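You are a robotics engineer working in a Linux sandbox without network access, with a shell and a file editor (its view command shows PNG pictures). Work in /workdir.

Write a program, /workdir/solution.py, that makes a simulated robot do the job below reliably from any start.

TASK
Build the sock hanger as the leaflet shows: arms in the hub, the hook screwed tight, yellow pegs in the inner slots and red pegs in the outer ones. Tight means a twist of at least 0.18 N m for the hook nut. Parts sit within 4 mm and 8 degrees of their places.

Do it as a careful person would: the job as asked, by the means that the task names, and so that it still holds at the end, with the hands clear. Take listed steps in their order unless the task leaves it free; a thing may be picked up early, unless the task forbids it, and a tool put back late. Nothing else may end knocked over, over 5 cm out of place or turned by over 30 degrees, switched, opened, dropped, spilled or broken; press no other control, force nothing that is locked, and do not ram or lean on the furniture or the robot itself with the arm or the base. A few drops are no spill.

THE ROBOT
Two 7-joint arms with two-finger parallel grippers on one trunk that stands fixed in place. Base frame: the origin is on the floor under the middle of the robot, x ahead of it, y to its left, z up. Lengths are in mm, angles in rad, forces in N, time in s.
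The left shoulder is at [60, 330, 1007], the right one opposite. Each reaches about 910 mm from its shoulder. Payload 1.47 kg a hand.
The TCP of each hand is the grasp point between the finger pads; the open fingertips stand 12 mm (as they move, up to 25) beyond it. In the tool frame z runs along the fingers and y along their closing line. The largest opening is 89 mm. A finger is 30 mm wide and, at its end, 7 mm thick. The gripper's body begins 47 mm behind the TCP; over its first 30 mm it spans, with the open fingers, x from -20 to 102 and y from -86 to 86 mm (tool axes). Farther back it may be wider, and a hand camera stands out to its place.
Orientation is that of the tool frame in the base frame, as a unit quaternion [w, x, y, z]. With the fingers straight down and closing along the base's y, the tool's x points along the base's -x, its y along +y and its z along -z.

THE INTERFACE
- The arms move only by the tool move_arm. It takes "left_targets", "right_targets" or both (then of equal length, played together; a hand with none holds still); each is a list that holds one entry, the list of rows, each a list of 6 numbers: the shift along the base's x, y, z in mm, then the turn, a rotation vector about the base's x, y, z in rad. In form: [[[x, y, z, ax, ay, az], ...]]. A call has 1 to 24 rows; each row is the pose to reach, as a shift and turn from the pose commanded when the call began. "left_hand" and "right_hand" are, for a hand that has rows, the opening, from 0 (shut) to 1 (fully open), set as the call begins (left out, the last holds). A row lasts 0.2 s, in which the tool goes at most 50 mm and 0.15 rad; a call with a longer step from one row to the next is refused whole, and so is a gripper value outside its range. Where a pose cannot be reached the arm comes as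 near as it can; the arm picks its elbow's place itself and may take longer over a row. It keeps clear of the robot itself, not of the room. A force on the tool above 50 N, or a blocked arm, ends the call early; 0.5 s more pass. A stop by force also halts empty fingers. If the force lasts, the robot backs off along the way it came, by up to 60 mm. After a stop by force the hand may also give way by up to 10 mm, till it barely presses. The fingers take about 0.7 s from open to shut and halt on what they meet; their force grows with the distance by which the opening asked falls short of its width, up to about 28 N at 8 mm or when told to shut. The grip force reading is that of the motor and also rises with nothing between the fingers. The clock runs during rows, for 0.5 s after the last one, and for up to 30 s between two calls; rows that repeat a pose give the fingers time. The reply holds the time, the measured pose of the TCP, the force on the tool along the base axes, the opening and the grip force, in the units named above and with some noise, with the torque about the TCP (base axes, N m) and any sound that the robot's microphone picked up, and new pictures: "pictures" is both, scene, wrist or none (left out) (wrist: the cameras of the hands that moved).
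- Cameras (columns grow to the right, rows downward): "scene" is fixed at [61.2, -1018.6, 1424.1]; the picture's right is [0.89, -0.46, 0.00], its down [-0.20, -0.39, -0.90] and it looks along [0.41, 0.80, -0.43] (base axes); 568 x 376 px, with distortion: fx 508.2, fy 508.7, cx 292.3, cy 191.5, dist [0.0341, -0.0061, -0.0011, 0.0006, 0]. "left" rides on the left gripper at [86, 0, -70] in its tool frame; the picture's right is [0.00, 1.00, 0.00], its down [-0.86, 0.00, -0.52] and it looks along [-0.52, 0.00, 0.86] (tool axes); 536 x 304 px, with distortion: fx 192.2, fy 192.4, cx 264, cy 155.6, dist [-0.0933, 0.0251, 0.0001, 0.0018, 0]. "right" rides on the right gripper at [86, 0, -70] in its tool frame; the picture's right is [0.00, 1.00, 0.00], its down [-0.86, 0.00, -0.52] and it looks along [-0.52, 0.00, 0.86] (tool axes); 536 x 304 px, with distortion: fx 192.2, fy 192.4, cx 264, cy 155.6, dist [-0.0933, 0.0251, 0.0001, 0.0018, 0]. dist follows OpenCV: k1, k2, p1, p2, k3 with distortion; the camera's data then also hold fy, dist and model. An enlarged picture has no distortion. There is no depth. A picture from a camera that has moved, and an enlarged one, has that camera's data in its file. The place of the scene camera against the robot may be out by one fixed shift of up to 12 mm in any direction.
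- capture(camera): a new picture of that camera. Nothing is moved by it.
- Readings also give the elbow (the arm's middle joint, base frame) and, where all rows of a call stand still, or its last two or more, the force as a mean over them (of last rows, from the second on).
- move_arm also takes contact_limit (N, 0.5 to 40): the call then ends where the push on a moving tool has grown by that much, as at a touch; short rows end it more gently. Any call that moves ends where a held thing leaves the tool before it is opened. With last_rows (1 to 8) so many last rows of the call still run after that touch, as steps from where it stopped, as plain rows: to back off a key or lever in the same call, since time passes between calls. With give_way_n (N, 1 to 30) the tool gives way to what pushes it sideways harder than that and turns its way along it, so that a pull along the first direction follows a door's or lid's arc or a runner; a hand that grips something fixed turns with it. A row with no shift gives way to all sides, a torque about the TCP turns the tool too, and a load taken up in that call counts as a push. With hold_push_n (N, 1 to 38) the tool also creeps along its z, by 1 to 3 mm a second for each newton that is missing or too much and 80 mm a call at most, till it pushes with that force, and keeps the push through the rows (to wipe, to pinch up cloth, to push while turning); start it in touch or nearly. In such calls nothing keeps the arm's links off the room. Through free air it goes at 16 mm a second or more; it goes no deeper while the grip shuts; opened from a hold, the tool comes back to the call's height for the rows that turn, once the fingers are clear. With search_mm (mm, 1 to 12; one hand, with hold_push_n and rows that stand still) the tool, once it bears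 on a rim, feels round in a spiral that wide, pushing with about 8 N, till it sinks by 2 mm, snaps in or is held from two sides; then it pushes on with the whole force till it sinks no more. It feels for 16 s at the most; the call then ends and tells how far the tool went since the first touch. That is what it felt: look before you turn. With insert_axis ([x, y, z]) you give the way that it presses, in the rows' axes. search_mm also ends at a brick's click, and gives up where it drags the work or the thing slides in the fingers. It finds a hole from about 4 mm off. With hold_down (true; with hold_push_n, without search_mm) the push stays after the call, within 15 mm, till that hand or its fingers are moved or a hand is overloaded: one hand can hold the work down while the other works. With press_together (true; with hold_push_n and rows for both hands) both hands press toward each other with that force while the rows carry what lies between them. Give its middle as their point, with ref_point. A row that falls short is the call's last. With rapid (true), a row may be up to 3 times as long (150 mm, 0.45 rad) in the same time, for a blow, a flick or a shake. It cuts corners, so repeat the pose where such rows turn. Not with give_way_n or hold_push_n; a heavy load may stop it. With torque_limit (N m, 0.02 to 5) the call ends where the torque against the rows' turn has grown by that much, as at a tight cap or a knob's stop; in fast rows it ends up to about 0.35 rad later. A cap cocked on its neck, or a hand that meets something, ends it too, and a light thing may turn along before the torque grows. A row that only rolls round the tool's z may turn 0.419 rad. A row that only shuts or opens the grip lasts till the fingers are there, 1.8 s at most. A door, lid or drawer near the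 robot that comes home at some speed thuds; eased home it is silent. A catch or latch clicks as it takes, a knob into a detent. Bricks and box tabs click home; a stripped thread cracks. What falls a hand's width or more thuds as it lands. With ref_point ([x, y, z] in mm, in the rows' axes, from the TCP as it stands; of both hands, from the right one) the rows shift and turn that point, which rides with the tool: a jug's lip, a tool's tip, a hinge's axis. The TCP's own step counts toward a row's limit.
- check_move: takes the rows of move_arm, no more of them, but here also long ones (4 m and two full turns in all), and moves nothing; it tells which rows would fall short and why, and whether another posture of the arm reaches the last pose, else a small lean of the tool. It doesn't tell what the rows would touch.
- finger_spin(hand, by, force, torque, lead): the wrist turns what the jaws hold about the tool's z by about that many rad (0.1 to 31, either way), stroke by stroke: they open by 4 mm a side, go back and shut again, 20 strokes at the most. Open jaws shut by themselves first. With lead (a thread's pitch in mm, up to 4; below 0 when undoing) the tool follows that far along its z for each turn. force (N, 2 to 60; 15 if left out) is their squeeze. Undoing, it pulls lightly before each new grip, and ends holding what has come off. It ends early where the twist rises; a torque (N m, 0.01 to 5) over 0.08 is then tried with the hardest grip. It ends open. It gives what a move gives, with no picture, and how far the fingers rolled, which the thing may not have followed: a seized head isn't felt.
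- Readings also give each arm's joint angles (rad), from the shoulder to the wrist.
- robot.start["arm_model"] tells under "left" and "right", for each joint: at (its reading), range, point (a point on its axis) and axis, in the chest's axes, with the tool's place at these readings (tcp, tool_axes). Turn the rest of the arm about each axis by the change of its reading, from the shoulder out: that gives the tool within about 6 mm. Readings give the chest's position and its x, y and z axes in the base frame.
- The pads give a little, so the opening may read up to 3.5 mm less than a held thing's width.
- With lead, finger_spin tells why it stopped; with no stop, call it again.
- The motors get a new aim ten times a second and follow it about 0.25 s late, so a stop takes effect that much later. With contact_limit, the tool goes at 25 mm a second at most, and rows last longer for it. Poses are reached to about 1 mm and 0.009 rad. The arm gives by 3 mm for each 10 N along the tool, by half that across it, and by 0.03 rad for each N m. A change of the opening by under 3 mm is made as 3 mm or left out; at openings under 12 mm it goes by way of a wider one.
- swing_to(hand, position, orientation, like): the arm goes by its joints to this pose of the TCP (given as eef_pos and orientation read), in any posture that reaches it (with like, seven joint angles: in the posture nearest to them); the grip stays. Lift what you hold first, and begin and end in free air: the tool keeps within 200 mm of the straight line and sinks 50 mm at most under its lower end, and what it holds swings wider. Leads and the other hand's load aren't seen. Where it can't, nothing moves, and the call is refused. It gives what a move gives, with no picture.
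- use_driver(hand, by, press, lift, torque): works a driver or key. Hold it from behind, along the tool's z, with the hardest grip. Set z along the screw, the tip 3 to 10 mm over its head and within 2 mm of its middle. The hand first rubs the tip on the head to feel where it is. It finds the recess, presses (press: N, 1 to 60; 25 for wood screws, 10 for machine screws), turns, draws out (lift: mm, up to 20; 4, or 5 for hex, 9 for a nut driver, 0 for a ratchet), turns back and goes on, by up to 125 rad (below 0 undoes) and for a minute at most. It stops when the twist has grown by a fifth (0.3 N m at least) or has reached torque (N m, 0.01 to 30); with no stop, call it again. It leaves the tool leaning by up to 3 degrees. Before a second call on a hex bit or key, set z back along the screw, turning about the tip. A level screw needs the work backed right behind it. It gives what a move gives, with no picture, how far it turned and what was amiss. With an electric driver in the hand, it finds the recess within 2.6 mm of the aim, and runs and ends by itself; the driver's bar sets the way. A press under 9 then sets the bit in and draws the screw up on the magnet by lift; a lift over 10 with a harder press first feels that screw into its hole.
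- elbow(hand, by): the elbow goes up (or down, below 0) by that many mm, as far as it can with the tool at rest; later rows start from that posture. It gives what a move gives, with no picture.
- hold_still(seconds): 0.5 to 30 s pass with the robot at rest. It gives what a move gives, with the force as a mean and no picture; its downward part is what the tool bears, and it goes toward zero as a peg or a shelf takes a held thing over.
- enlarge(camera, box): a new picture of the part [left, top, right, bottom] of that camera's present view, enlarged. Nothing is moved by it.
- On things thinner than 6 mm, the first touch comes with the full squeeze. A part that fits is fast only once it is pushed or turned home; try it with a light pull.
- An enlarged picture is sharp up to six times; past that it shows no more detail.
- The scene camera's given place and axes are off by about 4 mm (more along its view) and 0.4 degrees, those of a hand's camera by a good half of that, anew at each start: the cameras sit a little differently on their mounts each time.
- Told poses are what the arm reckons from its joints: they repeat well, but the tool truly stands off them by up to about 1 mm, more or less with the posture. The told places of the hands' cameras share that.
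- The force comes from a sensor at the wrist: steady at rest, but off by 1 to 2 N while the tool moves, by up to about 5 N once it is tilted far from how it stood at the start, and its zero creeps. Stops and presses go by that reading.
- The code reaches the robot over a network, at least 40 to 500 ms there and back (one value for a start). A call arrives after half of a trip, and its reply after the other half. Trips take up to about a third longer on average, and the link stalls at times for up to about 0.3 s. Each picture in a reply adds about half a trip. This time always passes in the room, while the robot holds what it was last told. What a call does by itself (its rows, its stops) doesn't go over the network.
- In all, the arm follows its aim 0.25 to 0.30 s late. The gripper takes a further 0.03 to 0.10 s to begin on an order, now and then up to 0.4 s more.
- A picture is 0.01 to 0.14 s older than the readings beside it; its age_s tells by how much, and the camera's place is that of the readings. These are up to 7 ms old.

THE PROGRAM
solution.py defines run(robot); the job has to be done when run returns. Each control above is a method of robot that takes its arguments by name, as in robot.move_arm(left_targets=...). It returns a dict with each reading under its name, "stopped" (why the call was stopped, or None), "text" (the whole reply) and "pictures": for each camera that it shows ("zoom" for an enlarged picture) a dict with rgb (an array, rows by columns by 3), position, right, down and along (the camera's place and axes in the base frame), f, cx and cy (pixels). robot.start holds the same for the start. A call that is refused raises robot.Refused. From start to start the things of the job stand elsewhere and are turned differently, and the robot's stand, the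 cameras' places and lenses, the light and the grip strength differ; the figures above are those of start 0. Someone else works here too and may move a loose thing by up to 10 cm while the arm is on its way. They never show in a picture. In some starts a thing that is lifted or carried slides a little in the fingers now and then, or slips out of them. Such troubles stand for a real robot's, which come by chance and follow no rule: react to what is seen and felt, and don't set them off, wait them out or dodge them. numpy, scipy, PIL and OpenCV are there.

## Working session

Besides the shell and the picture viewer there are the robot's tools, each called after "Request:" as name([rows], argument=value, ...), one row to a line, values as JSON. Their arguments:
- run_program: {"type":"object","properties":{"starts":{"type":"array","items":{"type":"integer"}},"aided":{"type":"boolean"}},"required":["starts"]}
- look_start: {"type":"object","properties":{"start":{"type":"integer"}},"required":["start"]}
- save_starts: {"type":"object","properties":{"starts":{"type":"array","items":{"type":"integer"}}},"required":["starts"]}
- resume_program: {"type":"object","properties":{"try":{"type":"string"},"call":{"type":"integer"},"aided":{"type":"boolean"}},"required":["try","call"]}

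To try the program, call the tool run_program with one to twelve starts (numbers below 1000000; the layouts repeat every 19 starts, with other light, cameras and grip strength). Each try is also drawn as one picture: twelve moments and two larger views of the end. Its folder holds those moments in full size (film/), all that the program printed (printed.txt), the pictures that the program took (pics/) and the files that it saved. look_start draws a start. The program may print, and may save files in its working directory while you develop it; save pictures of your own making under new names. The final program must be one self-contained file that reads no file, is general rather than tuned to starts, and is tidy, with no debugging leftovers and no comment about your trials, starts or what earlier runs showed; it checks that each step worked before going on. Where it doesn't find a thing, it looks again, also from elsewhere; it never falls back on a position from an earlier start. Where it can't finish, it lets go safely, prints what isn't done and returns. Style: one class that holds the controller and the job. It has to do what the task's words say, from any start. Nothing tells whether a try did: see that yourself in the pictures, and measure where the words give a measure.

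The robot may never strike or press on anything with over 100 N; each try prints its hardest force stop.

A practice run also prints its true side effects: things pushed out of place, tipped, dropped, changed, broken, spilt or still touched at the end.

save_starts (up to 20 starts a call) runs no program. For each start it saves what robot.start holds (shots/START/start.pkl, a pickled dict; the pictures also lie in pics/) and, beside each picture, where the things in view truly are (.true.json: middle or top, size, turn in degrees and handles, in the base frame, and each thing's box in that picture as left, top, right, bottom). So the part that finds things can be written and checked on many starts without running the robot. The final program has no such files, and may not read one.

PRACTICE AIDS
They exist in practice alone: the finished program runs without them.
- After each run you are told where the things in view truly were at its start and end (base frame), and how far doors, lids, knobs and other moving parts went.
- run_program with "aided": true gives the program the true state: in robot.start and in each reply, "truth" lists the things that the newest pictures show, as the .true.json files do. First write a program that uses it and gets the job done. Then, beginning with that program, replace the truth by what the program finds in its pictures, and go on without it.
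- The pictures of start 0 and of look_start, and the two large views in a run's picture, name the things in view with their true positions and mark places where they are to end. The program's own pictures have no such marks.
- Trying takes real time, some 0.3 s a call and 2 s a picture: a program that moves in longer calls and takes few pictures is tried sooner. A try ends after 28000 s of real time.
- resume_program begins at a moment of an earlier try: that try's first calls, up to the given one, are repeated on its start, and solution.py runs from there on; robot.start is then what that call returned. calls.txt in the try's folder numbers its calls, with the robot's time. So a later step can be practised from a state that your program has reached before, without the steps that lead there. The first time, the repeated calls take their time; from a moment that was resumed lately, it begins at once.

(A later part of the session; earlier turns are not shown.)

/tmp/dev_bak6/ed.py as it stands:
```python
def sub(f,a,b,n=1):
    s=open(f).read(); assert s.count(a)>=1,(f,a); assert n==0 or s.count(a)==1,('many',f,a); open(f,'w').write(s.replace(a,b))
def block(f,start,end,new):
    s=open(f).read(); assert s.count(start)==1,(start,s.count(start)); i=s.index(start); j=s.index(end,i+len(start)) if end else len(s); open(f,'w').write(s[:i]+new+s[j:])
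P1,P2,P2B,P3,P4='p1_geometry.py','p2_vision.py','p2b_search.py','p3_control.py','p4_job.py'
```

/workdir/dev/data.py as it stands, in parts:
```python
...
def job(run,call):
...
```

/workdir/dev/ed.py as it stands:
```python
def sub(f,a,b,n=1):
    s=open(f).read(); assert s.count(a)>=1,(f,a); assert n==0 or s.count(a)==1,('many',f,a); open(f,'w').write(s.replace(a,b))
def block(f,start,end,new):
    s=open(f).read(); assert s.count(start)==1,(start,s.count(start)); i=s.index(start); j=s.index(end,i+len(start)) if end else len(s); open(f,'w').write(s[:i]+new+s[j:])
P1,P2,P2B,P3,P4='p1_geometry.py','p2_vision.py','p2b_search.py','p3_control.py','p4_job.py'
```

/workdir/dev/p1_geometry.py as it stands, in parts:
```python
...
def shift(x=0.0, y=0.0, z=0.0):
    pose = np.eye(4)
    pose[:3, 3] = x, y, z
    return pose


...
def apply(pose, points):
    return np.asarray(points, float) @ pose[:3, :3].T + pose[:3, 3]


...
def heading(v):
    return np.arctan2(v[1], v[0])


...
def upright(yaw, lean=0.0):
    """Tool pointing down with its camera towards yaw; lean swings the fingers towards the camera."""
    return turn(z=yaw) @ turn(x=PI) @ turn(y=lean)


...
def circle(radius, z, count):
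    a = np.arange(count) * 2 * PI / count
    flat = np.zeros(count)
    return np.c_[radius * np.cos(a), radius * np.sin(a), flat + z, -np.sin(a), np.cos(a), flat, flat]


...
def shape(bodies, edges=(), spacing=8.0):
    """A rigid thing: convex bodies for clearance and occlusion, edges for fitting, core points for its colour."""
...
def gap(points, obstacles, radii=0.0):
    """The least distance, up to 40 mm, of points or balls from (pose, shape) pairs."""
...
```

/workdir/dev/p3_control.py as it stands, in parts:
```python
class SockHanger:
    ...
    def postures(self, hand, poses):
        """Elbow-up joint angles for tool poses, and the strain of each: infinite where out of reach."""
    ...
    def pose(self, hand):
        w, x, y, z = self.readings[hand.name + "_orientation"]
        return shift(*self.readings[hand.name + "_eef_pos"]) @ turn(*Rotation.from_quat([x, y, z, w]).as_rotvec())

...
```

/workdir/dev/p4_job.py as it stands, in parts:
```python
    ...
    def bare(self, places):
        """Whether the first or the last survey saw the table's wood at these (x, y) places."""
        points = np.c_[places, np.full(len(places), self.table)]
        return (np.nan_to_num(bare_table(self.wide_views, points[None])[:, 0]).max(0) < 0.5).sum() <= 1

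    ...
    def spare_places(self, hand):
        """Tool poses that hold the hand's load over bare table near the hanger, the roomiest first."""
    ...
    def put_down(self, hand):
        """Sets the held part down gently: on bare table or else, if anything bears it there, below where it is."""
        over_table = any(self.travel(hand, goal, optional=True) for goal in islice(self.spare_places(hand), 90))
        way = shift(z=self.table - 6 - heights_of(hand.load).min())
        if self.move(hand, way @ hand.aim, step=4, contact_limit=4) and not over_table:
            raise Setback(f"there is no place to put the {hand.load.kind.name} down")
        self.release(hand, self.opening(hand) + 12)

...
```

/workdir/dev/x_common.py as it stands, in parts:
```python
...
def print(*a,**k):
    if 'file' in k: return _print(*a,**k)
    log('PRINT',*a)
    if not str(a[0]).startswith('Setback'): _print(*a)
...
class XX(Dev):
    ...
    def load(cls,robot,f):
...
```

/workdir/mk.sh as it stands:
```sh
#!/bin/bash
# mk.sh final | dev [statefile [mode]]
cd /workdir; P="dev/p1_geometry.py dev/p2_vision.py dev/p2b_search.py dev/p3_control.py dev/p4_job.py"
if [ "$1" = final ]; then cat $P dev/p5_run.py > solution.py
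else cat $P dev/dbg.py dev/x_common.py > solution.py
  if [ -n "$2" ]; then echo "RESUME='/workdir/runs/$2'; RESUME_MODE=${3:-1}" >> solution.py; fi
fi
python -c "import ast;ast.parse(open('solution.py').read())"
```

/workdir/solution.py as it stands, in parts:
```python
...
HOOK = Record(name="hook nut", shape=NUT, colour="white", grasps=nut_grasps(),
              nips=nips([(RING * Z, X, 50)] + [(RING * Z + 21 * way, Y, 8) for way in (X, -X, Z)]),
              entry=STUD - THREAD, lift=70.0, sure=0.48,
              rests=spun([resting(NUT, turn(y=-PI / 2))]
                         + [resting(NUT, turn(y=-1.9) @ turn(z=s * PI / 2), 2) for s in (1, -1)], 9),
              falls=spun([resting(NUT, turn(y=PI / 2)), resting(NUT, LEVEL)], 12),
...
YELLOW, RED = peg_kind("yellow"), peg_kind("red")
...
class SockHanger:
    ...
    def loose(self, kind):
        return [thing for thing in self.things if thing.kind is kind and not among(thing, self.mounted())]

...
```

```bash
cd /workdir; sed -n 420,851p dev/p4_job.py
```

```text
    def better_places(self):
        """Poses to which the hub can slide over bare table and where the work is easier, the best first."""
        here = self.hub.pose[:2, 3]
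        places = here + np.array(list(product(range(-240, 241, 15), repeat=2)))
        gains = self.awkwardness(here[None]) - self.awkwardness(places) - norm(places - here, axis=1) / 150
        rim = np.vstack([circle(r, 0, 24)[:, :2] for r in (35, 68)])
        for place in places[np.argsort(-gains)[:(gains > 1.0).sum()]]:
            path = np.linspace(here, place, int(norm(place - here) / 25) + 2)[1:]
            points = (path[:, None] + np.where(norm(rim, axis=1) > 50, 0.85, 1)[:, None] * rim).reshape(-1, 2)
            points = np.vstack([points, place + rim])
            if self.bare(points[norm(points - here, axis=1) > 72]):
                yield shift(*(place - here)) @ self.hub.pose

    def sweeps_free(self, goal):
        """Whether the hanger stays clear of the other things on its way to a pose."""
        members, way = [self.hub] + self.mounted(), between(self.hub.pose, goal)
        skin = np.vstack([apply(inv(self.hub.pose) @ thing.pose, thing.shape.skin) for thing in members])
        gaps = [gap(apply(advance(self.hub.pose, share * way), skin), self.obstacles(*members))
                for share in np.linspace(0, 1, 15)]
        return min(gaps) > min(gaps[0], 6) - 1

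    def way_out(self, part):
        """A pose of the hanger, turned or slid, at which there is a way for a part that has none now, or None."""
        here = self.hub.pose
        places = [here] + list(islice(self.better_places(), 0, 20, 4))
        for place, yaw in product(places, (0, 0.4, -0.4, 0.8)):
            goal = place @ turn(z=yaw)
            if self.sweeps_free(goal):
                self.note_hanger(goal)
                steps = self.plan(part)
                self.note_hanger(here)
                if steps and steps[0].crowding < 2:
                    return goal
        return None

    def makeshift(self, part):
        """The cheapest station that takes the part at all, if only to bring it into the open, or None."""
        def fits(grasp):
            tool = part.pose @ grasp.pose
            return tool[2, 2] < -0.6 and room(tool, gripper_shape(round(grasp.width + 5)), self.obstacles()) > 0.5

        grasps = [] if self.covered(part) else list(filter(fits, part.kind.grasps + part.kind.nips))
        stations = [s for hand in self.hands.values() for s in self.stations(hand, part, part.pose, grasps)]
        return cheapest(stations, lambda station: station.cost, lambda station: self.crowding(station, part))

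    # ------------------------------------------------------------ handling

    def seize(self, part, station):
        """Grips a part; False where it lies otherwise than noted. A grasp that fails costs more from then on."""
        try:
            if not self.approach(part, station):
                return False
            self.close_in(part, station)
            return True
        except Setback:
            part.fumbles.append(station.grasp)
            raise

    def approach(self, part, station):
        """Brings the open hand before the part and looks again. Tells whether the part lies as it was noted."""
        self.grip(station.hand, station.opening)
        self.travel(station.hand, part.pose @ station.grasp.pose @ BACK)
        view = self.look(station.hand, apply(part.pose, part.shape.corners), 12)
        found = self.spot(part, [view], [part.pose], 8, (3, 3, 1, 0.02, 0.02, 0.04), station.pivot)
        if found.score < station.sure:
            raise Setback(f"the {part.kind.name} is no longer where it was")
        stray, part.pose = strayed(part.shape, part.pose, found.pose), found.pose
        return stray <= 6

    def close_in(self, part, station):
        """Feels its way to the part, shuts the fingers and measures how the part lies in them."""
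        hand, goal = station.hand, part.pose @ station.grasp.pose
        if self.move(hand, goal @ shift(z=-35), contact_limit=6, rest=0):
            self.move(hand, goal, step=3, contact_limit=5)
        if apart(hand.aim, goal)[0] < 4 and abs(self.grip(hand, 0) - station.grasp.width) < 3.5:
            view = self.look(hand, apply(part.pose, part.shape.corners), 8)
            found = self.spot(part, [view], [part.pose], 3, (1.5, 1.5, 1.5, 0.04, 0.02, 0.04), view.tool @ shift(z=18))
            if found.score >= station.sure:
                hand.load, part.pose, part.grip = part, found.pose, inv(view.tool) @ found.pose
                return
        self.release(hand, station.opening)
        raise Setback(f"the fingers did not close well on the {part.kind.name}")

    def release(self, hand, opening):
        hand.load = None
        self.grip(hand, opening)
        self.move(hand, hand.aim @ BACK, contact_limit=10, rest=0)

    def take(self, part, station):
        hand = station.hand
        self.park(self.hands[OTHER[hand.name]])
        if self.seize(part, station):
            if not self.move(hand, shift(z=part.kind.lift) @ hand.aim, contact_limit=12):
                self.release(hand, station.opening)
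                raise Setback(f"the {part.kind.name} did not come along")
            self.check_load(hand)

    def spare_places(self, hand):
        """Tool poses that hold the hand's load over bare table near the hanger, the roomiest first."""
        part, obstacles = hand.load, self.obstacles(hand.load)
        hub, shoulder = self.hub.pose[:2, 3], hand.points[0, :2]
        places = hub + np.array(list(product(range(-300, 301, 30), repeat=2)))
        places = places[np.argsort(norm(places - hub, axis=1) + norm(places - shoulder, axis=1) / 3)]
        for size, place in product((75, 55, 35), places):
            patch = place + np.vstack([circle(size * share, 0, 16)[:, :2] for share in (0.3, 0.7, 1)])
            column = np.vstack([np.c_[patch, np.full(len(patch), self.table + z)] for z in (10, 50, 90)])
            if gap(column, obstacles) >= 15 and self.bare(patch):
                for yaw in heading(place - shoulder) + np.array([0, 1.5, -1.5]):
                    held = upright(yaw) @ part.grip
                    middle, lowest = apply(held, part.shape.centre), apply(held, part.shape.corners)[:, 2].min()
                    yield shift(*(place - middle[:2]), self.table + 70 - lowest) @ upright(yaw)

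    def put_down(self, hand):
        """Sets the held part down gently: on bare table or else, if anything bears it there, below where it is."""
        over_table = any(self.travel(hand, goal, optional=True) for goal in islice(self.spare_places(hand), 90))
        way = shift(z=self.table - 6 - heights_of(hand.load).min())
        if self.move(hand, way @ hand.aim, step=4, contact_limit=4) and not over_table:
            raise Setback(f"there is no place to put the {hand.load.kind.name} down")
        self.release(hand, self.opening(hand) + 12)

    def hand_over(self, part, meeting):
        giver = self.holder(part)
        self.park(meeting.hand)
        self.travel(giver, meeting.pose @ inv(part.grip))
        if not self.check_load(giver):
            return
        grip, giver.load = part.grip, None
        try:
            self.seize(part, meeting)
        finally:
            if not meeting.hand.load:
                part.grip, giver.load = grip, part
        if meeting.hand.load:
            self.release(giver, self.opening(giver) + 20)
            self.park(giver)
            self.check_load(meeting.hand)

    def lower(self, hand, pose, height, **options):
        """Brings the held part straight to a height over a pose."""
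        return self.move(hand, shift(z=height) @ pose @ inv(hand.load.grip), **options)

    def sight(self, hand, socket):
        """Looks at the hanger from where the hand is; gives the view if the hanger was found, else None."""
        view = self.look(hand, apply(socket.holder.pose, socket.holder.shape.corners), 15)
        if not self.find_hanger([view]):
            return None
        if socket.holder is not self.hub:
            self.level_arms()
            arm = socket.holder
            found = self.spot(arm, [view], [arm.pose], 3, (0.5, 0.5, 0.5, 0.004, 0.005, 0.02), arm.pose, 0)
            arm.pose = found.pose if found.score > FOUND else arm.pose
        return view

    def enters(self, hand, pose):
        """Lowers the held part to its pose in the hanger, feeling for a miss. Tells whether it went in."""
        kind = hand.load.kind
        self.lower(hand, pose, kind.entry + 4, contact_limit=5, rest=2)
        zero = self.force(hand)[2]
        if kind is HOOK:
            self.lower(hand, pose, -3, step=1.5, contact_limit=5, rest=2)
            self.move(hand, shift(z=4) @ self.pose(hand), step=2, rest=2)
            caught = self.force(hand)[2] < zero - 1.2
            self.move(hand, shift(z=-3.5) @ hand.aim, step=2)
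            return caught and (hand.load.pose - pose)[2, 3] < 3.5
        started = self.lower(hand, pose, kind.entry - 7, step=2, contact_limit=4, rest=2)
        if not started or self.force(hand)[2] > zero + 1.2:
            return False
        self.lower(hand, pose, -0.5, step=3, contact_limit=3)
        if kind is not ARMS:    # a peg drops the last bit, so that no finger bears on the arm as it opens
            self.move(hand, shift(z=2) @ hand.aim, step=2)
        return (hand.load.pose - pose)[2, 3] < 0.2 * kind.entry

    def insert(self, part, station):
        hand, kind, socket = station.hand, part.kind, station.socket
        twist = inv(place_of(socket)) @ station.pose
        self.park(self.hands[OTHER[hand.name]])
        self.travel(hand, shift(z=kind.lift) @ station.pose @ inv(part.grip))
        if not self.check_load(hand):
            return
        for aside in (0, 0, 1.5, -1.5, 3, -3):
            self.lower(hand, place_of(socket) @ twist, kind.entry + 14, contact_limit=5)
            if not self.check_load(hand):
                return
            if not self.sight(hand, socket):
                break
            pose = place_of(socket) @ twist
            if self.enters(hand, shift(*aside * hand.aim[:3, 0]) @ pose) and self.sight(hand, socket):
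                if apart(pose, place_of(socket) @ twist)[0] < 5:
                    self.release(hand, station.opening)
                    return self.confirm(hand, part, socket, twist)
            if not self.move(hand, shift(z=(pose - part.pose)[2, 3] + kind.entry + 14) @ hand.aim, contact_limit=10):
                break
        self.move(hand, shift(z=40) @ hand.aim, contact_limit=10)
        socket.setbacks += 1
        raise Setback(f"the {kind.name} did not go into its place")

    def confirm(self, hand, part, socket, twist):
        """Looks whether the part that was let go sits in the socket, and notes it as mounted if so."""
        view = self.sight(hand, socket)
        part.pose = place_of(socket) @ twist
        view = view and self.look(hand, apply(part.pose, part.shape.corners), 15)
        found = view and self.spot(part, [view], [part.pose], 4, (1, 1, 1.5, 0.03, 0.03, 0.05))
        if found and found.score > FOUND:
            part.pose = found.pose
            if self.note_mounted(part):
                return
        raise Setback(f"the {part.kind.name} is not seen in its place")

    @staticmethod
    def sits(pose, socket):
        """Whether a part at a pose is in the socket."""
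        local = inv(place_of(socket)) @ pose
        square = socket.kind is HOOK or min(apart(twist, local)[1] for twist in socket.kind.symmetry) < 0.15
        return norm(local[:2, 3]) < 3.5 and abs(local[2, 3]) < 4 and local[2, 2] > 0.99 and square

    def note_mounted(self, part):
        """Notes the part as mounted if it lies at the place of an empty socket, and tells whether it does."""
        for socket in self.empty(part.kind):
            if self.sits(part.pose, socket):
                socket.part = part
                return True
        return False

    # ------------------------------------------------------------ the job

    def move_hanger(self, goal):
        """Takes the hanger by its top and carries it, just off the table, to a pose; None leaves it where it is."""
        if goal is None or not self.view_hanger():
            return
        handle, grasps = (self.stud.part, HOOK.grasps[:2]) if self.stud.part else (self.hub, HUBS.grasps)
        before, offset = self.hub.pose, inv(self.hub.pose) @ handle.pose
        starts, ends = ([end for hand in self.hands.values() for end in self.stations(hand, handle, pose, grasps)]
                        for pose in (handle.pose, goal @ offset))
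        route = self.direct(handle, starts, ends)
        if not route:
            return
        hand = route[0].hand
        self.park(self.hands[OTHER[hand.name]])
        try:
            if self.seize(handle, route[0]):
                height = hand.aim[2, 3]
                if self.move(hand, shift(z=HUBS.lift) @ hand.aim, step=2):
                    way = between(handle.pose, goal @ offset) * (1, 1, 0, 0, 0, 1)
                    self.move(hand, advance(handle.pose, way) @ inv(handle.grip), spin=0.06, contact_limit=6)
                self.move(hand, shift(z=height - hand.aim[2, 3]) @ hand.aim, step=2, contact_limit=4)
                self.release(hand, route[0].opening)
        finally:
            after, self.hub.pose, handle.pose = handle.pose @ inv(offset), before, before @ offset
            self.note_hanger(after)
        if not self.view_hanger():
            raise Setback("the hub is not where it was put")

    def set_free(self, part):
        """For a part that has no way to its place: moves the hanger if that helps, else takes the part anyhow."""
        goal = self.way_out(part)
        station = goal is None and self.makeshift(part)
        if not station:
            self.move_hanger(goal)
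            raise Setback(f"there is no way to bring the {part.kind.name} to its place")
        self.take(part, station)

    def next_part(self, kind):
        """The part in a hand, else a loose one seen from near just now: first those that would be hardest later."""
        def turn_of(part):
            centre = centre_of(part)
            from_hub = norm(centre - self.hub.pose[:3, 3])
            on_hanger = heights_of(part).max() > self.table + 90 and from_hub < 140
            return not on_hanger, part.setbacks // 2, from_hub if kind is ARMS else -norm(centre - self.left.points[0])

        parts = sorted(self.loose(kind), key=turn_of)
        part = next((part for part in parts if self.holder(part)), None)
        if part is None and not (parts and self.inspect(parts[0])):
            raise Setback(f"the {kind.name} has to be looked for")
        return part or parts[0]

    def mount(self, kind):
        """Brings one part of a kind to its place."""
        part = self.next_part(kind)
        if not self.holder(part) and self.note_mounted(part):
            return
        part.setbacks += 1
        afresh = self.holder(part) and part.setbacks % 3 == 0
        for _ in range(10):
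            steps, holder = self.plan(part), self.holder(part)
            if holder and (afresh or not steps):
                self.put_down(holder)
                raise Setback(f"the {kind.name} has to be taken afresh")
            if not steps:
                self.set_free(part)
            elif not holder:
                hopeless = toll(part, steps[0].grasp) > 3
                self.take(part, (hopeless and self.makeshift(part)) or steps[0])
            elif len(steps) > 2:
                self.hand_over(part, steps[1])
            else:
                self.insert(part, steps[1])
            if among(part, self.mounted()):
                return
        raise Setback(f"the {kind.name} does not keep still")

    def view_nut(self):
        """Finds the hanger, then how high on its stud and how turned the nut is."""
        nut, views = self.stud.part, self.view_hanger(2)
        axis = shift(*self.hub.pose[:3, 3])
        guesses = [axis @ guess for guess in spun([shift(z=z) for z in (3, 7)], 12)]
        found = views and self.spot(nut, views, guesses, 2, (1, 1, 3, 0.005, 0.005, 0.2), axis, 8)
        if not found or found.score < 0.7 * FOUND:
            raise Setback("the hook nut is not seen on the hub")
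        nut.pose = axis @ shift(z=found.pose[2, 3] - axis[2, 3]) @ turn(z=heading(found.pose[:3, 0]))
        return (nut.pose - axis)[2, 3]

    def prove_twist(self, hand, zero, idle):
        """Pushes the hub down ever harder and turns on by small steps; gives the twist that the nut bears at rest."""
        for push in np.linspace(PUSH, PUSH + 12, 8):
            self.press(hand, push, zero)
            self.follow(hand, np.r_[0, 0, 0, 0, 0, -0.02], rest=2)
            if self.twist(hand) - idle > TIGHT:
                break
        return self.twist(hand) - idle

    def tighten(self):
        """Turns the hook by half turns. For the last ones the hand pushes the hub onto the table, which holds it."""
        height, nut = self.view_nut(), self.stud.part
        axis, hand = self.hub.pose[:3, 3], self.hands_near(self.hub.pose[:3, 3])[0]
        last = heading(axis - hand.points[0]) - PI / 2
        stroke = 0.4 + (heading(nut.pose[:3, 0]) - last - 0.4) % PI

        def at_hook(above=0.0):
            return shift(*axis) @ shift(z=height + HOOK.grasps[0].pose[2, 3] + above) @ upright(last + stroke)

        self.grip(hand, 66)
        self.travel(hand, at_hook(65))
        if not self.sight(hand, self.stud):
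            raise Setback("the hanger is no longer where it was")
        axis, twist = self.hub.pose[:3, 3], 0.0
        for _ in range(14):
            if not self.move(hand, at_hook(), step=4, contact_limit=5, rest=2):
                break
            zero, idle = self.force(hand), self.twist(hand)
            if abs(self.grip(hand, 0) - 8) > 3:
                break
            firm = height < CLAMPED + 1.6
            self.press(hand, PUSH if firm else 6, zero)
            lead = min(PITCH * stroke / (2 * PI), max(height - CLAMPED, 0))
            screw = np.r_[0, 0, -lead, 0, 0, -stroke]
            turned = self.follow(hand, screw, spin=0.05 if firm else 0.2, torque_limit=TIGHT)
            seated = not turned or self.twist(hand) - idle > TIGHT / 2
            twist = self.prove_twist(hand, zero, idle) if seated else 0.0
            self.press(hand, 0, zero)
            self.grip(hand, 66)
            hand.aim, height, stroke = self.pose(hand), height - lead, PI
            if seated:
                break
            self.follow(hand, np.r_[0, 0, 0, 0, 0, stroke], spin=0.3, rest=0)
        self.release(hand, 66)
        if twist > TIGHT:
            self.level_arms()
        if self.view_nut() > CLAMPED + 2 or twist < TIGHT:
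            raise Setback("the hook nut is not tight yet")
        self.tight = True
        self.sockets += [new_socket(kind, seat.part, shift(SLOTS[kind.colour], 0, PEG_HEAD))
                         for seat in self.sockets[:len(SEATS)] for kind in (YELLOW, RED)]

    def review(self):
        """Looks at the hanger from two sides, to see that all that was mounted is still in its place."""
        views, count = self.view_hanger(2), len(self.mounted())
        if not views:
            raise Setback("the hanger is no longer where it was")
        self.audit(views)
        if len(self.mounted()) < count:
            raise Setback("a part is not seen in its place")
        self.reviewed = count

    def next_step(self):
        if not self.placed:
            self.move_hanger(next(self.better_places(), None))
            self.placed = True
        elif self.empty(ARMS):
            self.mount(ARMS)
        elif self.reviewed < len(SEATS):
            self.review()
        elif self.empty(HOOK):
            self.mount(HOOK)
        elif not self.tight:
            self.tighten()
        elif self.empty(YELLOW) or self.empty(RED):
            self.mount(YELLOW if self.empty(YELLOW) else RED)
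        else:
            self.review()

    def take_stock(self):
        """Makes sure of what the hands hold and where the hanger is; surveys the table if anything is missing."""
        fallen = []
        for hand in self.hands.values():
            if hand.load and self.grip(hand, 0) < 2:
                fallen.append(hand.load)
                hand.load = None
                self.let_fall(fallen[-1])
        views = self.hub.pose is not None and self.view_hanger(2 if self.mounted() else 1)
        if views:
            self.audit(views)
        for part in fallen:
            if not among(part, self.mounted()):
                self.inspect(part)
        if not views or any(map(self.missing, STEPS)) or not all(hand.calibrated for hand in self.hands.values()):
            self.survey()

    def build(self):
        for attempt in range(PATIENCE):
            try:
                self.take_stock()
                while self.reviewed < PARTS:
                    self.next_step()
                break
            except (Setback, self.robot.Refused) as setback:
                print(f"Setback {attempt + 1}: {setback}")
        for hand in self.hands.values():
            try:
                if hand.load:
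                    self.put_down(hand)
                self.park(hand)
            except (Setback, self.robot.Refused) as setback:
                print(f"Clearing away: {setback}")
        print(self.report())

    def report(self):
        if self.reviewed == PARTS:
            return "The sock hanger is built."
        names = [part.kind.name for part in self.mounted()]
        undone = [f"{count - names.count(name)} x {name} not mounted"
                  for name, count in COUNTS.items() if names.count(name) < count]
        return "Not done: " + ", ".join(undone + ["hook nut not tight"] * (not self.tight) or ["the last check"])
```

```bash
cd /workdir; cat dev/p3_control.py dev/p5_run.py
```

```text
class SockHanger:
    """The controller of both arms and the job that it does with them."""

    def __init__(self, robot):
        self.robot = robot
        self.readings = dict(robot.start)
        self.hands = {name: self.describe_hand(name) for name in HANDS}
        self.left, self.right = self.hands.values()
        self.table = TABLE_HEIGHT
        self.leaflet = Record(kind=None, shape=LEAFLET, pose=None)
        self.hub = new_part(HUBS, None)
        self.things = [self.leaflet, self.hub]
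        self.sockets = [new_socket(ARMS, self.hub, seat) for seat in SEATS]
        self.stud = new_socket(HOOK, self.hub, shift(z=THREAD))
        self.sockets.append(self.stud)
        self.wide_views, self.misses = [], []
        self.scans = self.reviewed = 0
        self.surveyed = self.placed = self.tight = self.wary = False

    # ------------------------------------------------------------ kinematics

    def describe_hand(self, name):
        start = self.robot.start
        model, picture = start["arm_model"][name], start["pictures"][name]
        chest = frame(start["chest position"], *start["chest axes"])
        axes = unit(np.array(model["axis"]) @ chest[:3, :3].T)
        home = chest @ frame(model["tcp"], *model["tool_axes"])
        aim = frame(start[name + "_eef_pos"], *home[:3, :3].T)
        return Record(name=name, side=1 if name == "left" else -1, zero=np.array(model["at"]),
                      limits=np.array(model["range"]).T, points=apply(chest, model["point"]), axes=axes,
                      cross=np.array([np.cross(np.eye(3), axis) for axis in axes]), home=home, aim=aim,
                      mount=inv(aim) @ camera_pose(picture), trim=np.eye(4), calibrated=False, lens=picture, load=None)

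    @staticmethod
    def forward(hand, postures):
        """Tool poses, joint points and joint axes for rows of joint angles."""
        angles = np.atleast_2d(postures) - hand.zero
        rotation, offset = np.tile(np.eye(3), (len(angles), 1, 1)), np.zeros((len(angles), 3))
        points, axes = [], []
        for point, axis, cross, angle in zip(hand.points, hand.axes, hand.cross, angles.T[:, :, None, None]):
            points.append(rotation @ point + offset)
            axes.append(rotation @ axis)
            rotation = rotation @ (np.eye(3) + np.sin(angle) * cross + (1 - np.cos(angle)) * cross @ cross)
            offset = points[-1] - rotation @ point
        poses = np.tile(np.eye(4), (len(angles), 1, 1))
        poses[:, :3, :3], poses[:, :3, 3] = rotation, offset
        return poses @ hand.home, np.stack(points, 1), np.stack(axes, 1)

    def postures(self, hand, poses):
        """Elbow-up joint angles for tool poses, and the strain of each: infinite where out of reach."""
        poses = np.asarray(poses).reshape(-1, 4, 4)
        wrist = poses[:, :3, 3] - 240 * poses[:, :3, 2] - hand.points[0]
        q = np.tile([0, 0.2, 0, 1.7, 0, 1.3, 0], (len(poses), 1))
        q[:, 0] = heading(wrist.T) * hand.axes[0, 2]
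        now = self.forward(hand, q)[0]
        twist = np.swapaxes(now[:, :3, :3], 1, 2) @ poses[:, :3, :3]
        spin = np.arctan2(twist[:, 1, 0] - twist[:, 0, 1], twist[:, 0, 0] + twist[:, 1, 1])
        q[:, 6] = spin * np.sign(hand.axes[6] @ hand.home[:3, 2])
        free, todo = [0, 1, 3, 4, 5, 6], np.arange(len(poses))
        for _ in range(30):
            now, points, axes = self.forward(hand, q[todo])
            turns = Rotation.from_matrix(poses[todo, :3, :3] @ np.swapaxes(now[:, :3, :3], 1, 2)).as_rotvec()
            error = np.c_[(poses[todo, :3, 3] - now[:, :3, 3]) / 300, turns]
            slopes = np.concatenate([np.cross(axes, now[:, None, :3, 3] - points) / 300, axes], 2)[:, free]
            damped = slopes @ np.swapaxes(slopes, 1, 2) + 1e-3 * np.eye(6)
            step = np.linalg.solve(damped, slopes @ error[..., None])[..., 0]
            q[todo[:, None], free] += step / np.maximum(1, np.abs(step).max(1, keepdims=True) / 0.5)
            q[:, 3] = np.maximum(q[:, 3], 0.45)
            todo = todo[norm(error, axis=1) > 1e-3]
            if not len(todo):
                break
        q[:, [4, 6]] = wrap(q[:, [4, 6]])
        to_limits = np.minimum(q - hand.limits[0], hand.limits[1] - q).min(1) - 0.07
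        slack = np.minimum.reduce([2 * to_limits, q[:, 3] - 0.62, q[:, 5] - 0.25])
        strain = np.where(slack > 0, np.maximum(0, 1 - slack / 0.4) ** 2, np.inf)
        strain[todo] = np.inf
        return q, strain

    def joints(self, hand):
        return np.array(self.readings[hand.name + "_joint angles"])

    def pose(self, hand):
        w, x, y, z = self.readings[hand.name + "_orientation"]
        return shift(*self.readings[hand.name + "_eef_pos"]) @ turn(*Rotation.from_quat([x, y, z, w]).as_rotvec())

    def opening(self, hand):
        return self.readings[hand.name + "_gripper_width"]

    # ------------------------------------------------------------ clearance

    def stance(self, hand, posture=None, opening=None):
        """A hand's tool pose, gripper shape and arm (as balls) in a posture, by default the present one."""
        poses, points, _ = self.forward(hand, self.joints(hand) if posture is None else posture)
        tool, (shoulder, elbow, wrist) = poses[0], points[0, [0, 3, 5]]
        balls = np.vstack([np.linspace(shoulder, elbow, 5), np.linspace(elbow, wrist, 7)[1:],
                           apply(tool, [(0, 0, -245), (0, 0, -205), (0, 0, -165)])])
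        return Record(tool=tool, gripper=gripper_shape(round(self.opening(hand) if opening is None else opening)),
                      balls=balls, radii=np.array([70] * 5 + [70, 70, 65, 60, 60, 55, 52, 45, 42]))

    def obstacles(self, *ignored):
        return [(thing.pose, thing.shape) for thing in self.things
                if thing.pose is not None and not among(thing, ignored)]

    @staticmethod
    def mutual_gap(a, b):
        """The least distance between two stances, the grippers among themselves left aside."""
        balls = (norm(a.balls[:, None] - b.balls, axis=2) - a.radii[:, None] - b.radii).min()
        return min(balls, gap(a.balls, [(b.tool, b.gripper)], a.radii), gap(b.balls, [(a.tool, a.gripper)], b.radii))

    def arm_gap(self, stance, obstacles):
        """How far the arm's links stay from the table and the obstacles."""
        over_table = stance.balls[:, 2] - stance.radii - self.table - 25
        return min(over_table.min(), gap(stance.balls, obstacles, stance.radii))

    def free_room(self, stance, obstacles, load=None):
        """How far the arm, its gripper and its load stay from the table and the obstacles."""
        points = apply(stance.tool, stance.gripper.skin)
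        if load:
            points = np.vstack([points, apply(stance.tool @ load.grip, load.shape.skin)])
        return min(points[:, 2].min() - self.table - 22, gap(points, obstacles), self.arm_gap(stance, obstacles))

    def clearance(self, hand, posture, obstacles, other):
        """The free room round the arm in a posture, the other arm's stance included."""
        stance = self.stance(hand, posture)
        return min(self.free_room(stance, obstacles + [(other.tool, other.gripper)], hand.load),
                   self.mutual_gap(stance, other))

    # ------------------------------------------------------------ motion

    def call(self, control, **arguments):
        reply = getattr(self.robot, control)(**arguments)
        self.readings.update(reply)
        for hand in self.hands.values():
            if hand.load:
                hand.load.pose = self.pose(hand) @ hand.load.grip
        return reply

    def follow(self, hand, way, opening=None, step=25.0, spin=0.12, rest=1, **options):
        """Shifts and turns the tool, at most step mm and spin rad a row. Tells whether it went unstopped."""
        if opening is not None:
            options[hand.name + "_hand"] = float(np.clip(opening / FULL_OPENING, 0, 1))
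        count = int(max(norm(way[:3]) / step, norm(way[3:]) / spin)) + 1
        strides = np.array([np.divide(way, count)] * count + [np.zeros(6)] * rest)
        for first in range(0, len(strides), 24):
            rows = np.cumsum(strides[first:first + 24], axis=0)
            if self.call("move_arm", **{hand.name + "_targets": [rows.tolist()]}, **options)["stopped"]:
                hand.aim = self.pose(hand)
                return False
            hand.aim = advance(hand.aim, rows[-1])
        return True

    def move(self, hand, goal, **options):
        return self.follow(hand, between(hand.aim, goal), **options)

    def force(self, hand):
        return np.array(self.readings[hand.name + "_contact_force"])

    def twist(self, hand):
        return self.readings[hand.name + "_wrist_torque"][2]

    def press(self, hand, push, zero):
        """Leans on what the hand holds, straight down with that force, and gives way to the sides."""
        for _ in range(12):
            excess = self.force(hand) - zero - push * Z
            if norm(excess) < 1 + push / 15:
                break
            self.follow(hand, np.r_[np.clip(excess * (0.35, 0.35, 0.5), -7, 7), 0, 0, 0], step=4)

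    def grip(self, hand, opening):
        self.follow(hand, np.zeros(6), opening, rest=0)
        return self.opening(hand)

    def swing(self, hand, posture):
        """Goes to a posture by the joints or, once the robot has bumped into something, slowly and feeling its way."""
        goal = self.forward(hand, posture)[0][0]
        x, y, z, w = Rotation.from_matrix(goal[:3, :3]).as_quat().tolist()
        if not self.wary:
            with suppress(self.robot.Refused):
                stopped = self.call("swing_to", hand=hand.name, position=goal[:3, 3].tolist(),
                                    orientation=[w, x, y, z], like=posture.tolist())["stopped"]
                hand.aim, self.wary = self.pose(hand) if stopped else goal, "force" in str(stopped)
                return not stopped
        path = self.forward(hand, np.linspace(self.joints(hand), posture, 9)[1:])[0]
        return all(self.move(hand, pose, rest=0, contact_limit=12) for pose in path)

    def route(self, hand, goal, margin):
        """Postures that lead to a goal posture with that much room: aside and up as far as the way needs it."""
        obstacles, other = self.obstacles(hand.load), self.stance(self.hands[OTHER[hand.name]])
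        start = self.joints(hand)
        ends = [self.clearance(hand, q, obstacles, other) for q in (start, goal)]
        if ends[1] < margin:
            return None

        def free(a, b):
            path = np.linspace(a, b, int((np.abs(b - a) / [0.03, 0.03, 0.1, 0.04, 0.08, 0.08, 0.15]).max()) + 2)
            tips = self.forward(hand, path)[0][:, :3, 3]
            if tips[:, 2].min() < min(tips[0, 2], tips[-1, 2]) - 35:
                return False
            need = 16 if ends[0] > 20 < ends[1] else np.minimum(16, np.minimum(
                ends[0] - 2 + 0.1 * norm(tips - self.pose(hand)[:3, 3], axis=1),
                ends[1] - 2 + 0.1 * norm(tips - self.forward(hand, goal)[0][0, :3, 3], axis=1)))
            return all(self.clearance(hand, q, obstacles, other) > least
                       for q, least in zip(path, np.broadcast_to(need, len(path))))

        def shifted(end, offsets):
            """Postures, each with a cost, in which the tool has gone from an end of the way by the offsets."""
            tool = self.forward(hand, end)[0][0]
            postures, strains = self.postures(hand, [shift(*offset) @ tool for offset in offsets])
            return [(0.1 + norm(offset) / 350, q) for offset, q, strain in zip(offsets, postures, strains)
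                    if strain < np.inf and np.abs(q - end).max() < 1]

        def raised(end):
            """Free postures over an end of the way, by the shoulder or straight up, each with a cost."""
            options = [(lift, end - lift * np.eye(7)[1]) for lift in (0.12, 0.25, 0.42, 0.65)]
            return [(0, end)] + [(cost, q) for cost, q in options + shifted(end, [70 * Z, 140 * Z]) if free(end, q)]

        if free(start, goal):
            return [start, goal]
        lasts, ring = raised(goal), np.vstack([circle(radius, radius / 8, 8)[:, :3] for radius in (50, 100)])
        for aside in chain([start], (q for _, q in shifted(start, ring) if free(start, q))):
            pairs = [(max(a, b) + 0.3 * (a + b), p, q) for (a, p), (b, q) in product(raised(aside), lasts)]
            for _, first, last in sorted(pairs, key=lambda pair: pair[0]):
                if free(first, last):
                    stops = [start, aside, first, last, goal]
                    return [q for q, before in zip(stops, [None] + stops) if q is not before]
        return None

    def travel(self, hand, goal, optional=False):
        """Takes the tool through free air to a pose. If that is optional, it tells whether there was a way."""
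        (posture,), (strain,) = self.postures(hand, goal)
        stops = self.route(hand, posture, 10 if optional else 0) if strain < np.inf else None
        if stops is None:
            if optional:
                return False
            raise Setback(f"the {hand.name} hand has no free way")
        for a, b in zip(stops, stops[1:]):
            pieces = int(np.abs(b - a)[:6].max() / 1.1) + 1
            for q in np.linspace(a, b, pieces + 1)[1:]:
                if not self.swing(hand, q):
                    raise Setback(f"the {hand.name} hand was stopped on its way: {self.readings['stopped']}")
        self.move(hand, goal, rest=0)
        return True

    def park(self, hand):
        """Takes the hand out of the other's way; with a load it stays over the table if it can."""
        goal = shift(290, 500 * hand.side, 1100) @ upright(0.6 * hand.side)
        if hand.load and self.travel(hand, shift(min(self.hub.pose[0, 3], 560) - 290, 0, -50) @ goal, optional=True):
            return
        if apart(hand.aim, goal)[0] > 5:
            self.travel(hand, goal)

    # ------------------------------------------------------------ looking

    def look(self, hand, points=None, margin=10.0):
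        """A view through the hand's camera, enlarged to the given points and a margin in mm round them."""
        lens = hand.lens
        size = np.array(lens["rgb"].shape[1::-1])
        low, span = np.zeros(2), size
        if points is not None:
            local = apply(inv(hand.aim @ hand.mount @ hand.trim), points)
            depth = np.maximum(local[:, 2:], 20)
            flat = np.clip(local[:, :2] / depth, -1.7, 1.7)
            square = (flat ** 2).sum(1, keepdims=True)
            flat *= 1 + lens["dist"][0] * square + lens["dist"][1] * square ** 2
            pixels = np.vstack([flat + s * margin / depth for s in (1, -1)]) * lens["f"] + (lens["cx"], lens["cy"])
            pixels = np.clip(pixels, 0, size)
            span = size * np.clip((np.ptp(pixels, axis=0) / size).max(), 1 / 6, 1)
            low = np.clip((pixels.min(0) + pixels.max(0) - span) / 2, 0, size - span)
        area = [int(round(v)) for v in (*low, *(low + span))]
        picture = self.call("enlarge", camera=hand.name, box=area)["pictures"]["zoom"]
        told = camera_pose(picture)
        tool, other = told @ inv(hand.mount), self.hands[OTHER[hand.name]]
        blinds = [(tool, gripper_shape(round(self.opening(hand))).blinds),
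                  (self.pose(other), gripper_shape(round(self.opening(other))))]
        view = make_view(picture["rgb"].astype(np.float32) / 255, picture["f"], (picture["cx"], picture["cy"]),
                         told @ hand.trim, blinds)
        view.hand, view.tool, view.told, view.grippers = hand, tool, told, blinds
        return view

    @staticmethod
    def viewpoint(hand, target, orientation, reach):
        """The tool pose that shows the target, reach mm away, in the part of the picture clear of the fingers."""
        return shift(*target) @ orientation @ shift(*-apply(hand.mount, reach * unit(np.array([0, -0.28, 1]))))


def run(robot):
    SockHanger(robot).build()
```

```bash
cd /workdir/dev; cat > /tmp/e1.py <<'EOF'
from ed import *
sub(P4, """        places = places[np.argsort(norm(places - hub, axis=1) + norm(places - shoulder, axis=1) / 3)]
""", """        builder = min((other.points[0, :2] for other in self.hands.values()), key=lambda point: norm(point - hub))
        too_far = np.maximum(norm(places - builder, axis=1) - 620, 0)
        places = places[np.argsort(norm(places - hub, axis=1) + norm(places - shoulder, axis=1) / 3 + 3 * too_far)]
""")
EOF
PYTHONPATH=. python /tmp/e1.py; cd ..; ./mk.sh final; cat dev/data.py | head -60
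cat > /tmp/t1.py <<'EOF'
from data import *
import numpy as np
from itertools import islice
j = job('037_start205',302)
print(j.hub.pose[:3,3])
for h in j.hands.values():
    print(h.name, h.load and h.load.kind.name)
    if h.load:
        for p in islice(j.spare_places(h), 0, 30, 3):
            print(np.round(p[:3,3]), j.postures(h,p)[1])
EOF
cd dev; PYTHONPATH=.:$PYTHONPATH python /tmp/t1.py
```

```text
import sys,pickle,glob,time
sys.path.insert(0,'/workdir')
G={}
for f in ('p1_geometry','p2_vision','p2b_search','p3_control+p4_job','dbg'): exec(compile(''.join(open(f'/workdir/dev/{g}.py').read() for g in f.split('+')),f,'exec'),G)
globals().update(G)
RUNS={n:(f'/workdir/runs/009_start{n or 19}' if n<10 else f'/workdir/runs/010_start{n}') for n in range(19)}
def views(n,tag): return [load_view(f'{RUNS[n]}/v{k:03d}.pkl') for t,k in pickle.load(open(RUNS[n]+'/log.pkl','rb')) if t==tag]
def truth(n,name): return [t for t in pickle.load(open(RUNS[n]+'/truth.pkl','rb')) if t['name']==name]
def montage(ims,cols,sc=1,out='/tmp/m.png'):
    ims=[Image.fromarray(i) if isinstance(i,np.ndarray) else i for i in ims]
    w=int(max(i.width for i in ims)*sc);h=int(max(i.height for i in ims)*sc)
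    W=Image.new('RGB',(w*cols,h*((len(ims)+cols-1)//cols)))
    for k,i in enumerate(ims): W.paste(i.resize((int(i.width*sc),int(i.height*sc)),Image.LANCZOS),((k%cols)*w,(k//cols)*h))
    W.save(out)
def u8(v): return (v.rgb*255).astype(np.uint8)
def job(run,call):
    j=Dev.__new__(Dev); vars(j).update(pickle.load(open(f'/workdir/runs/{run}/state_{call}.pkl','rb')))
    K={k.name:k for k in (ARMS,HOOK,YELLOW,RED,HUBS)}
    for t in j.things:
        if t.kind: t.kind=K[t.kind.name]; t.shape=t.kind.shape
        else: t.shape=LEAFLET if t is j.leaflet else RACK
        vars(t).setdefault('rack',None); vars(t).setdefault('fumbles',[])
    for s in j.sockets: s.kind=K[s.kind.name]
    vars(j).setdefault('wary',False); vars(j).setdefault('surveyed',True); vars(j).setdefault('placed',True); [vars(s).setdefault('setbacks',0) for s in j.sockets]
    if not j.wide_views:
        import os
        j.wide_views=pickle.load(open(max(glob.glob(f'/workdir/runs/{run}/state_*.pkl'),key=os.path.getsize),'rb'))['wide_views']
    return j
[503.23 218.98 843.97]
left None
right None
```

```bash
cd /workdir; cat > /tmp/t1.py <<'EOF'
from data import *
import numpy as np
from itertools import islice
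j = job('037_start205',302)
print(j.hub.pose[:3,3])
nut=[t for t in j.things if t.kind is HOOK]
print([t.pose[:3,3] for t in nut])
part=nut[0] if nut else j.loose(RED)[0]
for h in j.hands.values():
    h.load=part; part.grip=inv(part.kind.grasps[0].pose)
    print(h.name)
    for p in islice(j.spare_places(h), 0, 30, 3):
        print(np.round(p[:3,3]), j.postures(h,p)[1])
    h.load=None
EOF
cd dev; PYTHONPATH=.:$PYTHONPATH python /tmp/t1.py; cd ..; awk 'length>120' solution.py; python -c "import solution"; grep -n "RACKDROP\|pickle\|open(" solution.py
```

```text
[503.23 218.98 843.97]
[array([683.39, -20.61, 741.96])]
left
[683. -21. 874.] [inf]
[713. -21. 874.] [inf]
[743. -21. 874.] [inf]
[773. -21. 874.] [inf]
[803. -21. 874.] [inf]
[383. 279. 874.] [0.]
[353. 249. 874.] [0.]
[353. 279. 874.] [0.]
[353. 309. 874.] [0.]
[443.  99. 874.] [0.]
right
[683. -21. 874.] [0.11]
[713. -21. 874.] [inf]
[743. -21. 874.] [inf]
[773. -21. 874.] [inf]
[803. -21. 874.] [inf]
[443.  99. 874.] [0.]
[383. 279. 874.] [0.02]
[353. 249. 874.] [0.]
[353. 279. 874.] [0.]
[353. 309. 874.] [0.36]
```

```bash
cd /workdir/dev; cat > /tmp/e1.py <<'EOF'
from ed import *
block(P4, "    def spare_places(self, hand):", "    def put_down(self, hand):", '''    def spare_places(self, hand):
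        """Tool poses that hold the hand's load over bare table: first roomy ones, within reach of the building hand."""
        def cost(size, place):
            too_far = max(norm(place - builder) - 630, 0)
            return 10 * too_far - 20 * size + norm(place - hub) + norm(place - shoulder) / 3

        part, obstacles = hand.load, self.obstacles(hand.load)
        hub, shoulder = self.hub.pose[:2, 3], hand.points[0, :2]
        builder = min((other.points[0, :2] for other in self.hands.values()), key=lambda point: norm(point - hub))
        places = hub + np.array(list(product(range(-300, 301, 30), repeat=2)))
        for size, place in sorted(product((75, 55, 35), places), key=lambda option: cost(*option)):
            patch = place + np.vstack([circle(size * share, 0, 16)[:, :2] for share in (0.3, 0.7, 1)])
            column = np.vstack([np.c_[patch, np.full(len(patch), self.table + z)] for z in (10, 50, 90)])
            if gap(column, obstacles) >= 15 and self.bare(patch):
                for yaw in heading(place - shoulder) + np.array([0, 1.5, -1.5]):
                    held = upright(yaw) @ part.grip
                    middle, lowest = apply(held, part.shape.centre), apply(held, part.shape.corners)[:, 2].min()
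                    yield shift(*(place - middle[:2]), self.table + 70 - lowest) @ upright(yaw)

''')
EOF
cat ed.py; PYTHONPATH=. python /tmp/e1.py; grep -n "def spare_places" -A 30 p4_job.py;  PYTHONPATH=.:$PYTHONPATH python /tmp/t1.py
```

```text
def sub(f,a,b,n=1):
    s=open(f).read(); assert s.count(a)>=1,(f,a); assert n==0 or s.count(a)==1,('many',f,a); open(f,'w').write(s.replace(a,b))
def block(f,start,end,new):
    s=open(f).read(); assert s.count(start)==1,(start,s.count(start)); i=s.index(start); j=s.index(end,i+len(start)) if end else len(s); open(f,'w').write(s[:i]+new+s[j:])
P1,P2,P2B,P3,P4='p1_geometry.py','p2_vision.py','p2b_search.py','p3_control.py','p4_job.py'
517:    def spare_places(self, hand):
518-        """Tool poses that hold the hand's load over bare table: first roomy ones, within reach of the building hand."""
519-        def cost(size, place):
520-            too_far = max(norm(place - builder) - 630, 0)
521-            return 10 * too_far - 20 * size + norm(place - hub) + norm(place - shoulder) / 3
522-
523-        part, obstacles = hand.load, self.obstacles(hand.load)
524-        hub, shoulder = self.hub.pose[:2, 3], hand.points[0, :2]
525-        builder = min((other.points[0, :2] for other in self.hands.values()), key=lambda point: norm(point - hub))
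526-        places = hub + np.array(list(product(range(-300, 301, 30), repeat=2)))
527-        for size, place in sorted(product((75, 55, 35), places), key=lambda option: cost(*option)):
528-            patch = place + np.vstack([circle(size * share, 0, 16)[:, :2] for share in (0.3, 0.7, 1)])
529-            column = np.vstack([np.c_[patch, np.full(len(patch), self.table + z)] for z in (10, 50, 90)])
530-            if gap(column, obstacles) >= 15 and self.bare(patch):
531-                for yaw in heading(place - shoulder) + np.array([0, 1.5, -1.5]):
532-                    held = upright(yaw) @ part.grip
533-                    middle, lowest = apply(held, part.shape.centre), apply(held, part.shape.corners)[:, 2].min()
534-                    yield shift(*(place - middle[:2]), self.table + 70 - lowest) @ upright(yaw)
535-
536-    def put_down(self, hand):
537-        """Sets the held part down gently: on bare table or else, if anything bears it there, below where it is."""
538-        over_table = any(self.travel(hand, goal, optional=True) for goal in islice(self.spare_places(hand), 90))
539-        way = shift(z=self.table - 6 - heights_of(hand.load).min())
540-        if self.move(hand, way @ hand.aim, step=4, contact_limit=4) and not over_table:
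541-            raise Setback(f"there is no place to put the {hand.load.kind.name} down")
542-        self.release(hand, self.opening(hand) + 12)
543-
544-    def hand_over(self, part, meeting):
545-        giver = self.holder(part)
546-        self.park(meeting.hand)
547-        self.travel(giver, meeting.pose @ inv(part.grip))
[503.23 218.98 843.97]
[array([683.39, -20.61, 741.96])]
left
[383. 279. 874.] [0.]
[353. 249. 874.] [0.]
[353. 279. 874.] [0.]
[353. 309. 874.] [0.]
[443.  99. 874.] [0.]
[563. 339. 874.] [0.]
[413. 279. 874.] [0.]
[383. 249. 874.] [0.]
[383. 279. 874.] [0.]
[443. 129. 874.] [0.]
right
[443.  99. 874.] [0.]
[383. 279. 874.] [0.02]
[353. 249. 874.] [0.]
[353. 279. 874.] [0.]
[353. 309. 874.] [0.36]
[563. 339. 874.] [inf]
[443. 129. 874.] [0.]
[473.  99. 874.] [0.]
[443.  99. 874.] [0.]
[413.  99. 874.] [0.]
```

```bash
cd /workdir; ./mk.sh final; awk 'length>120' solution.py; python -c "import solution"; cp solution.py dev/solution_038.py; wc -l solution.py
```

```text
1959 solution.py
```

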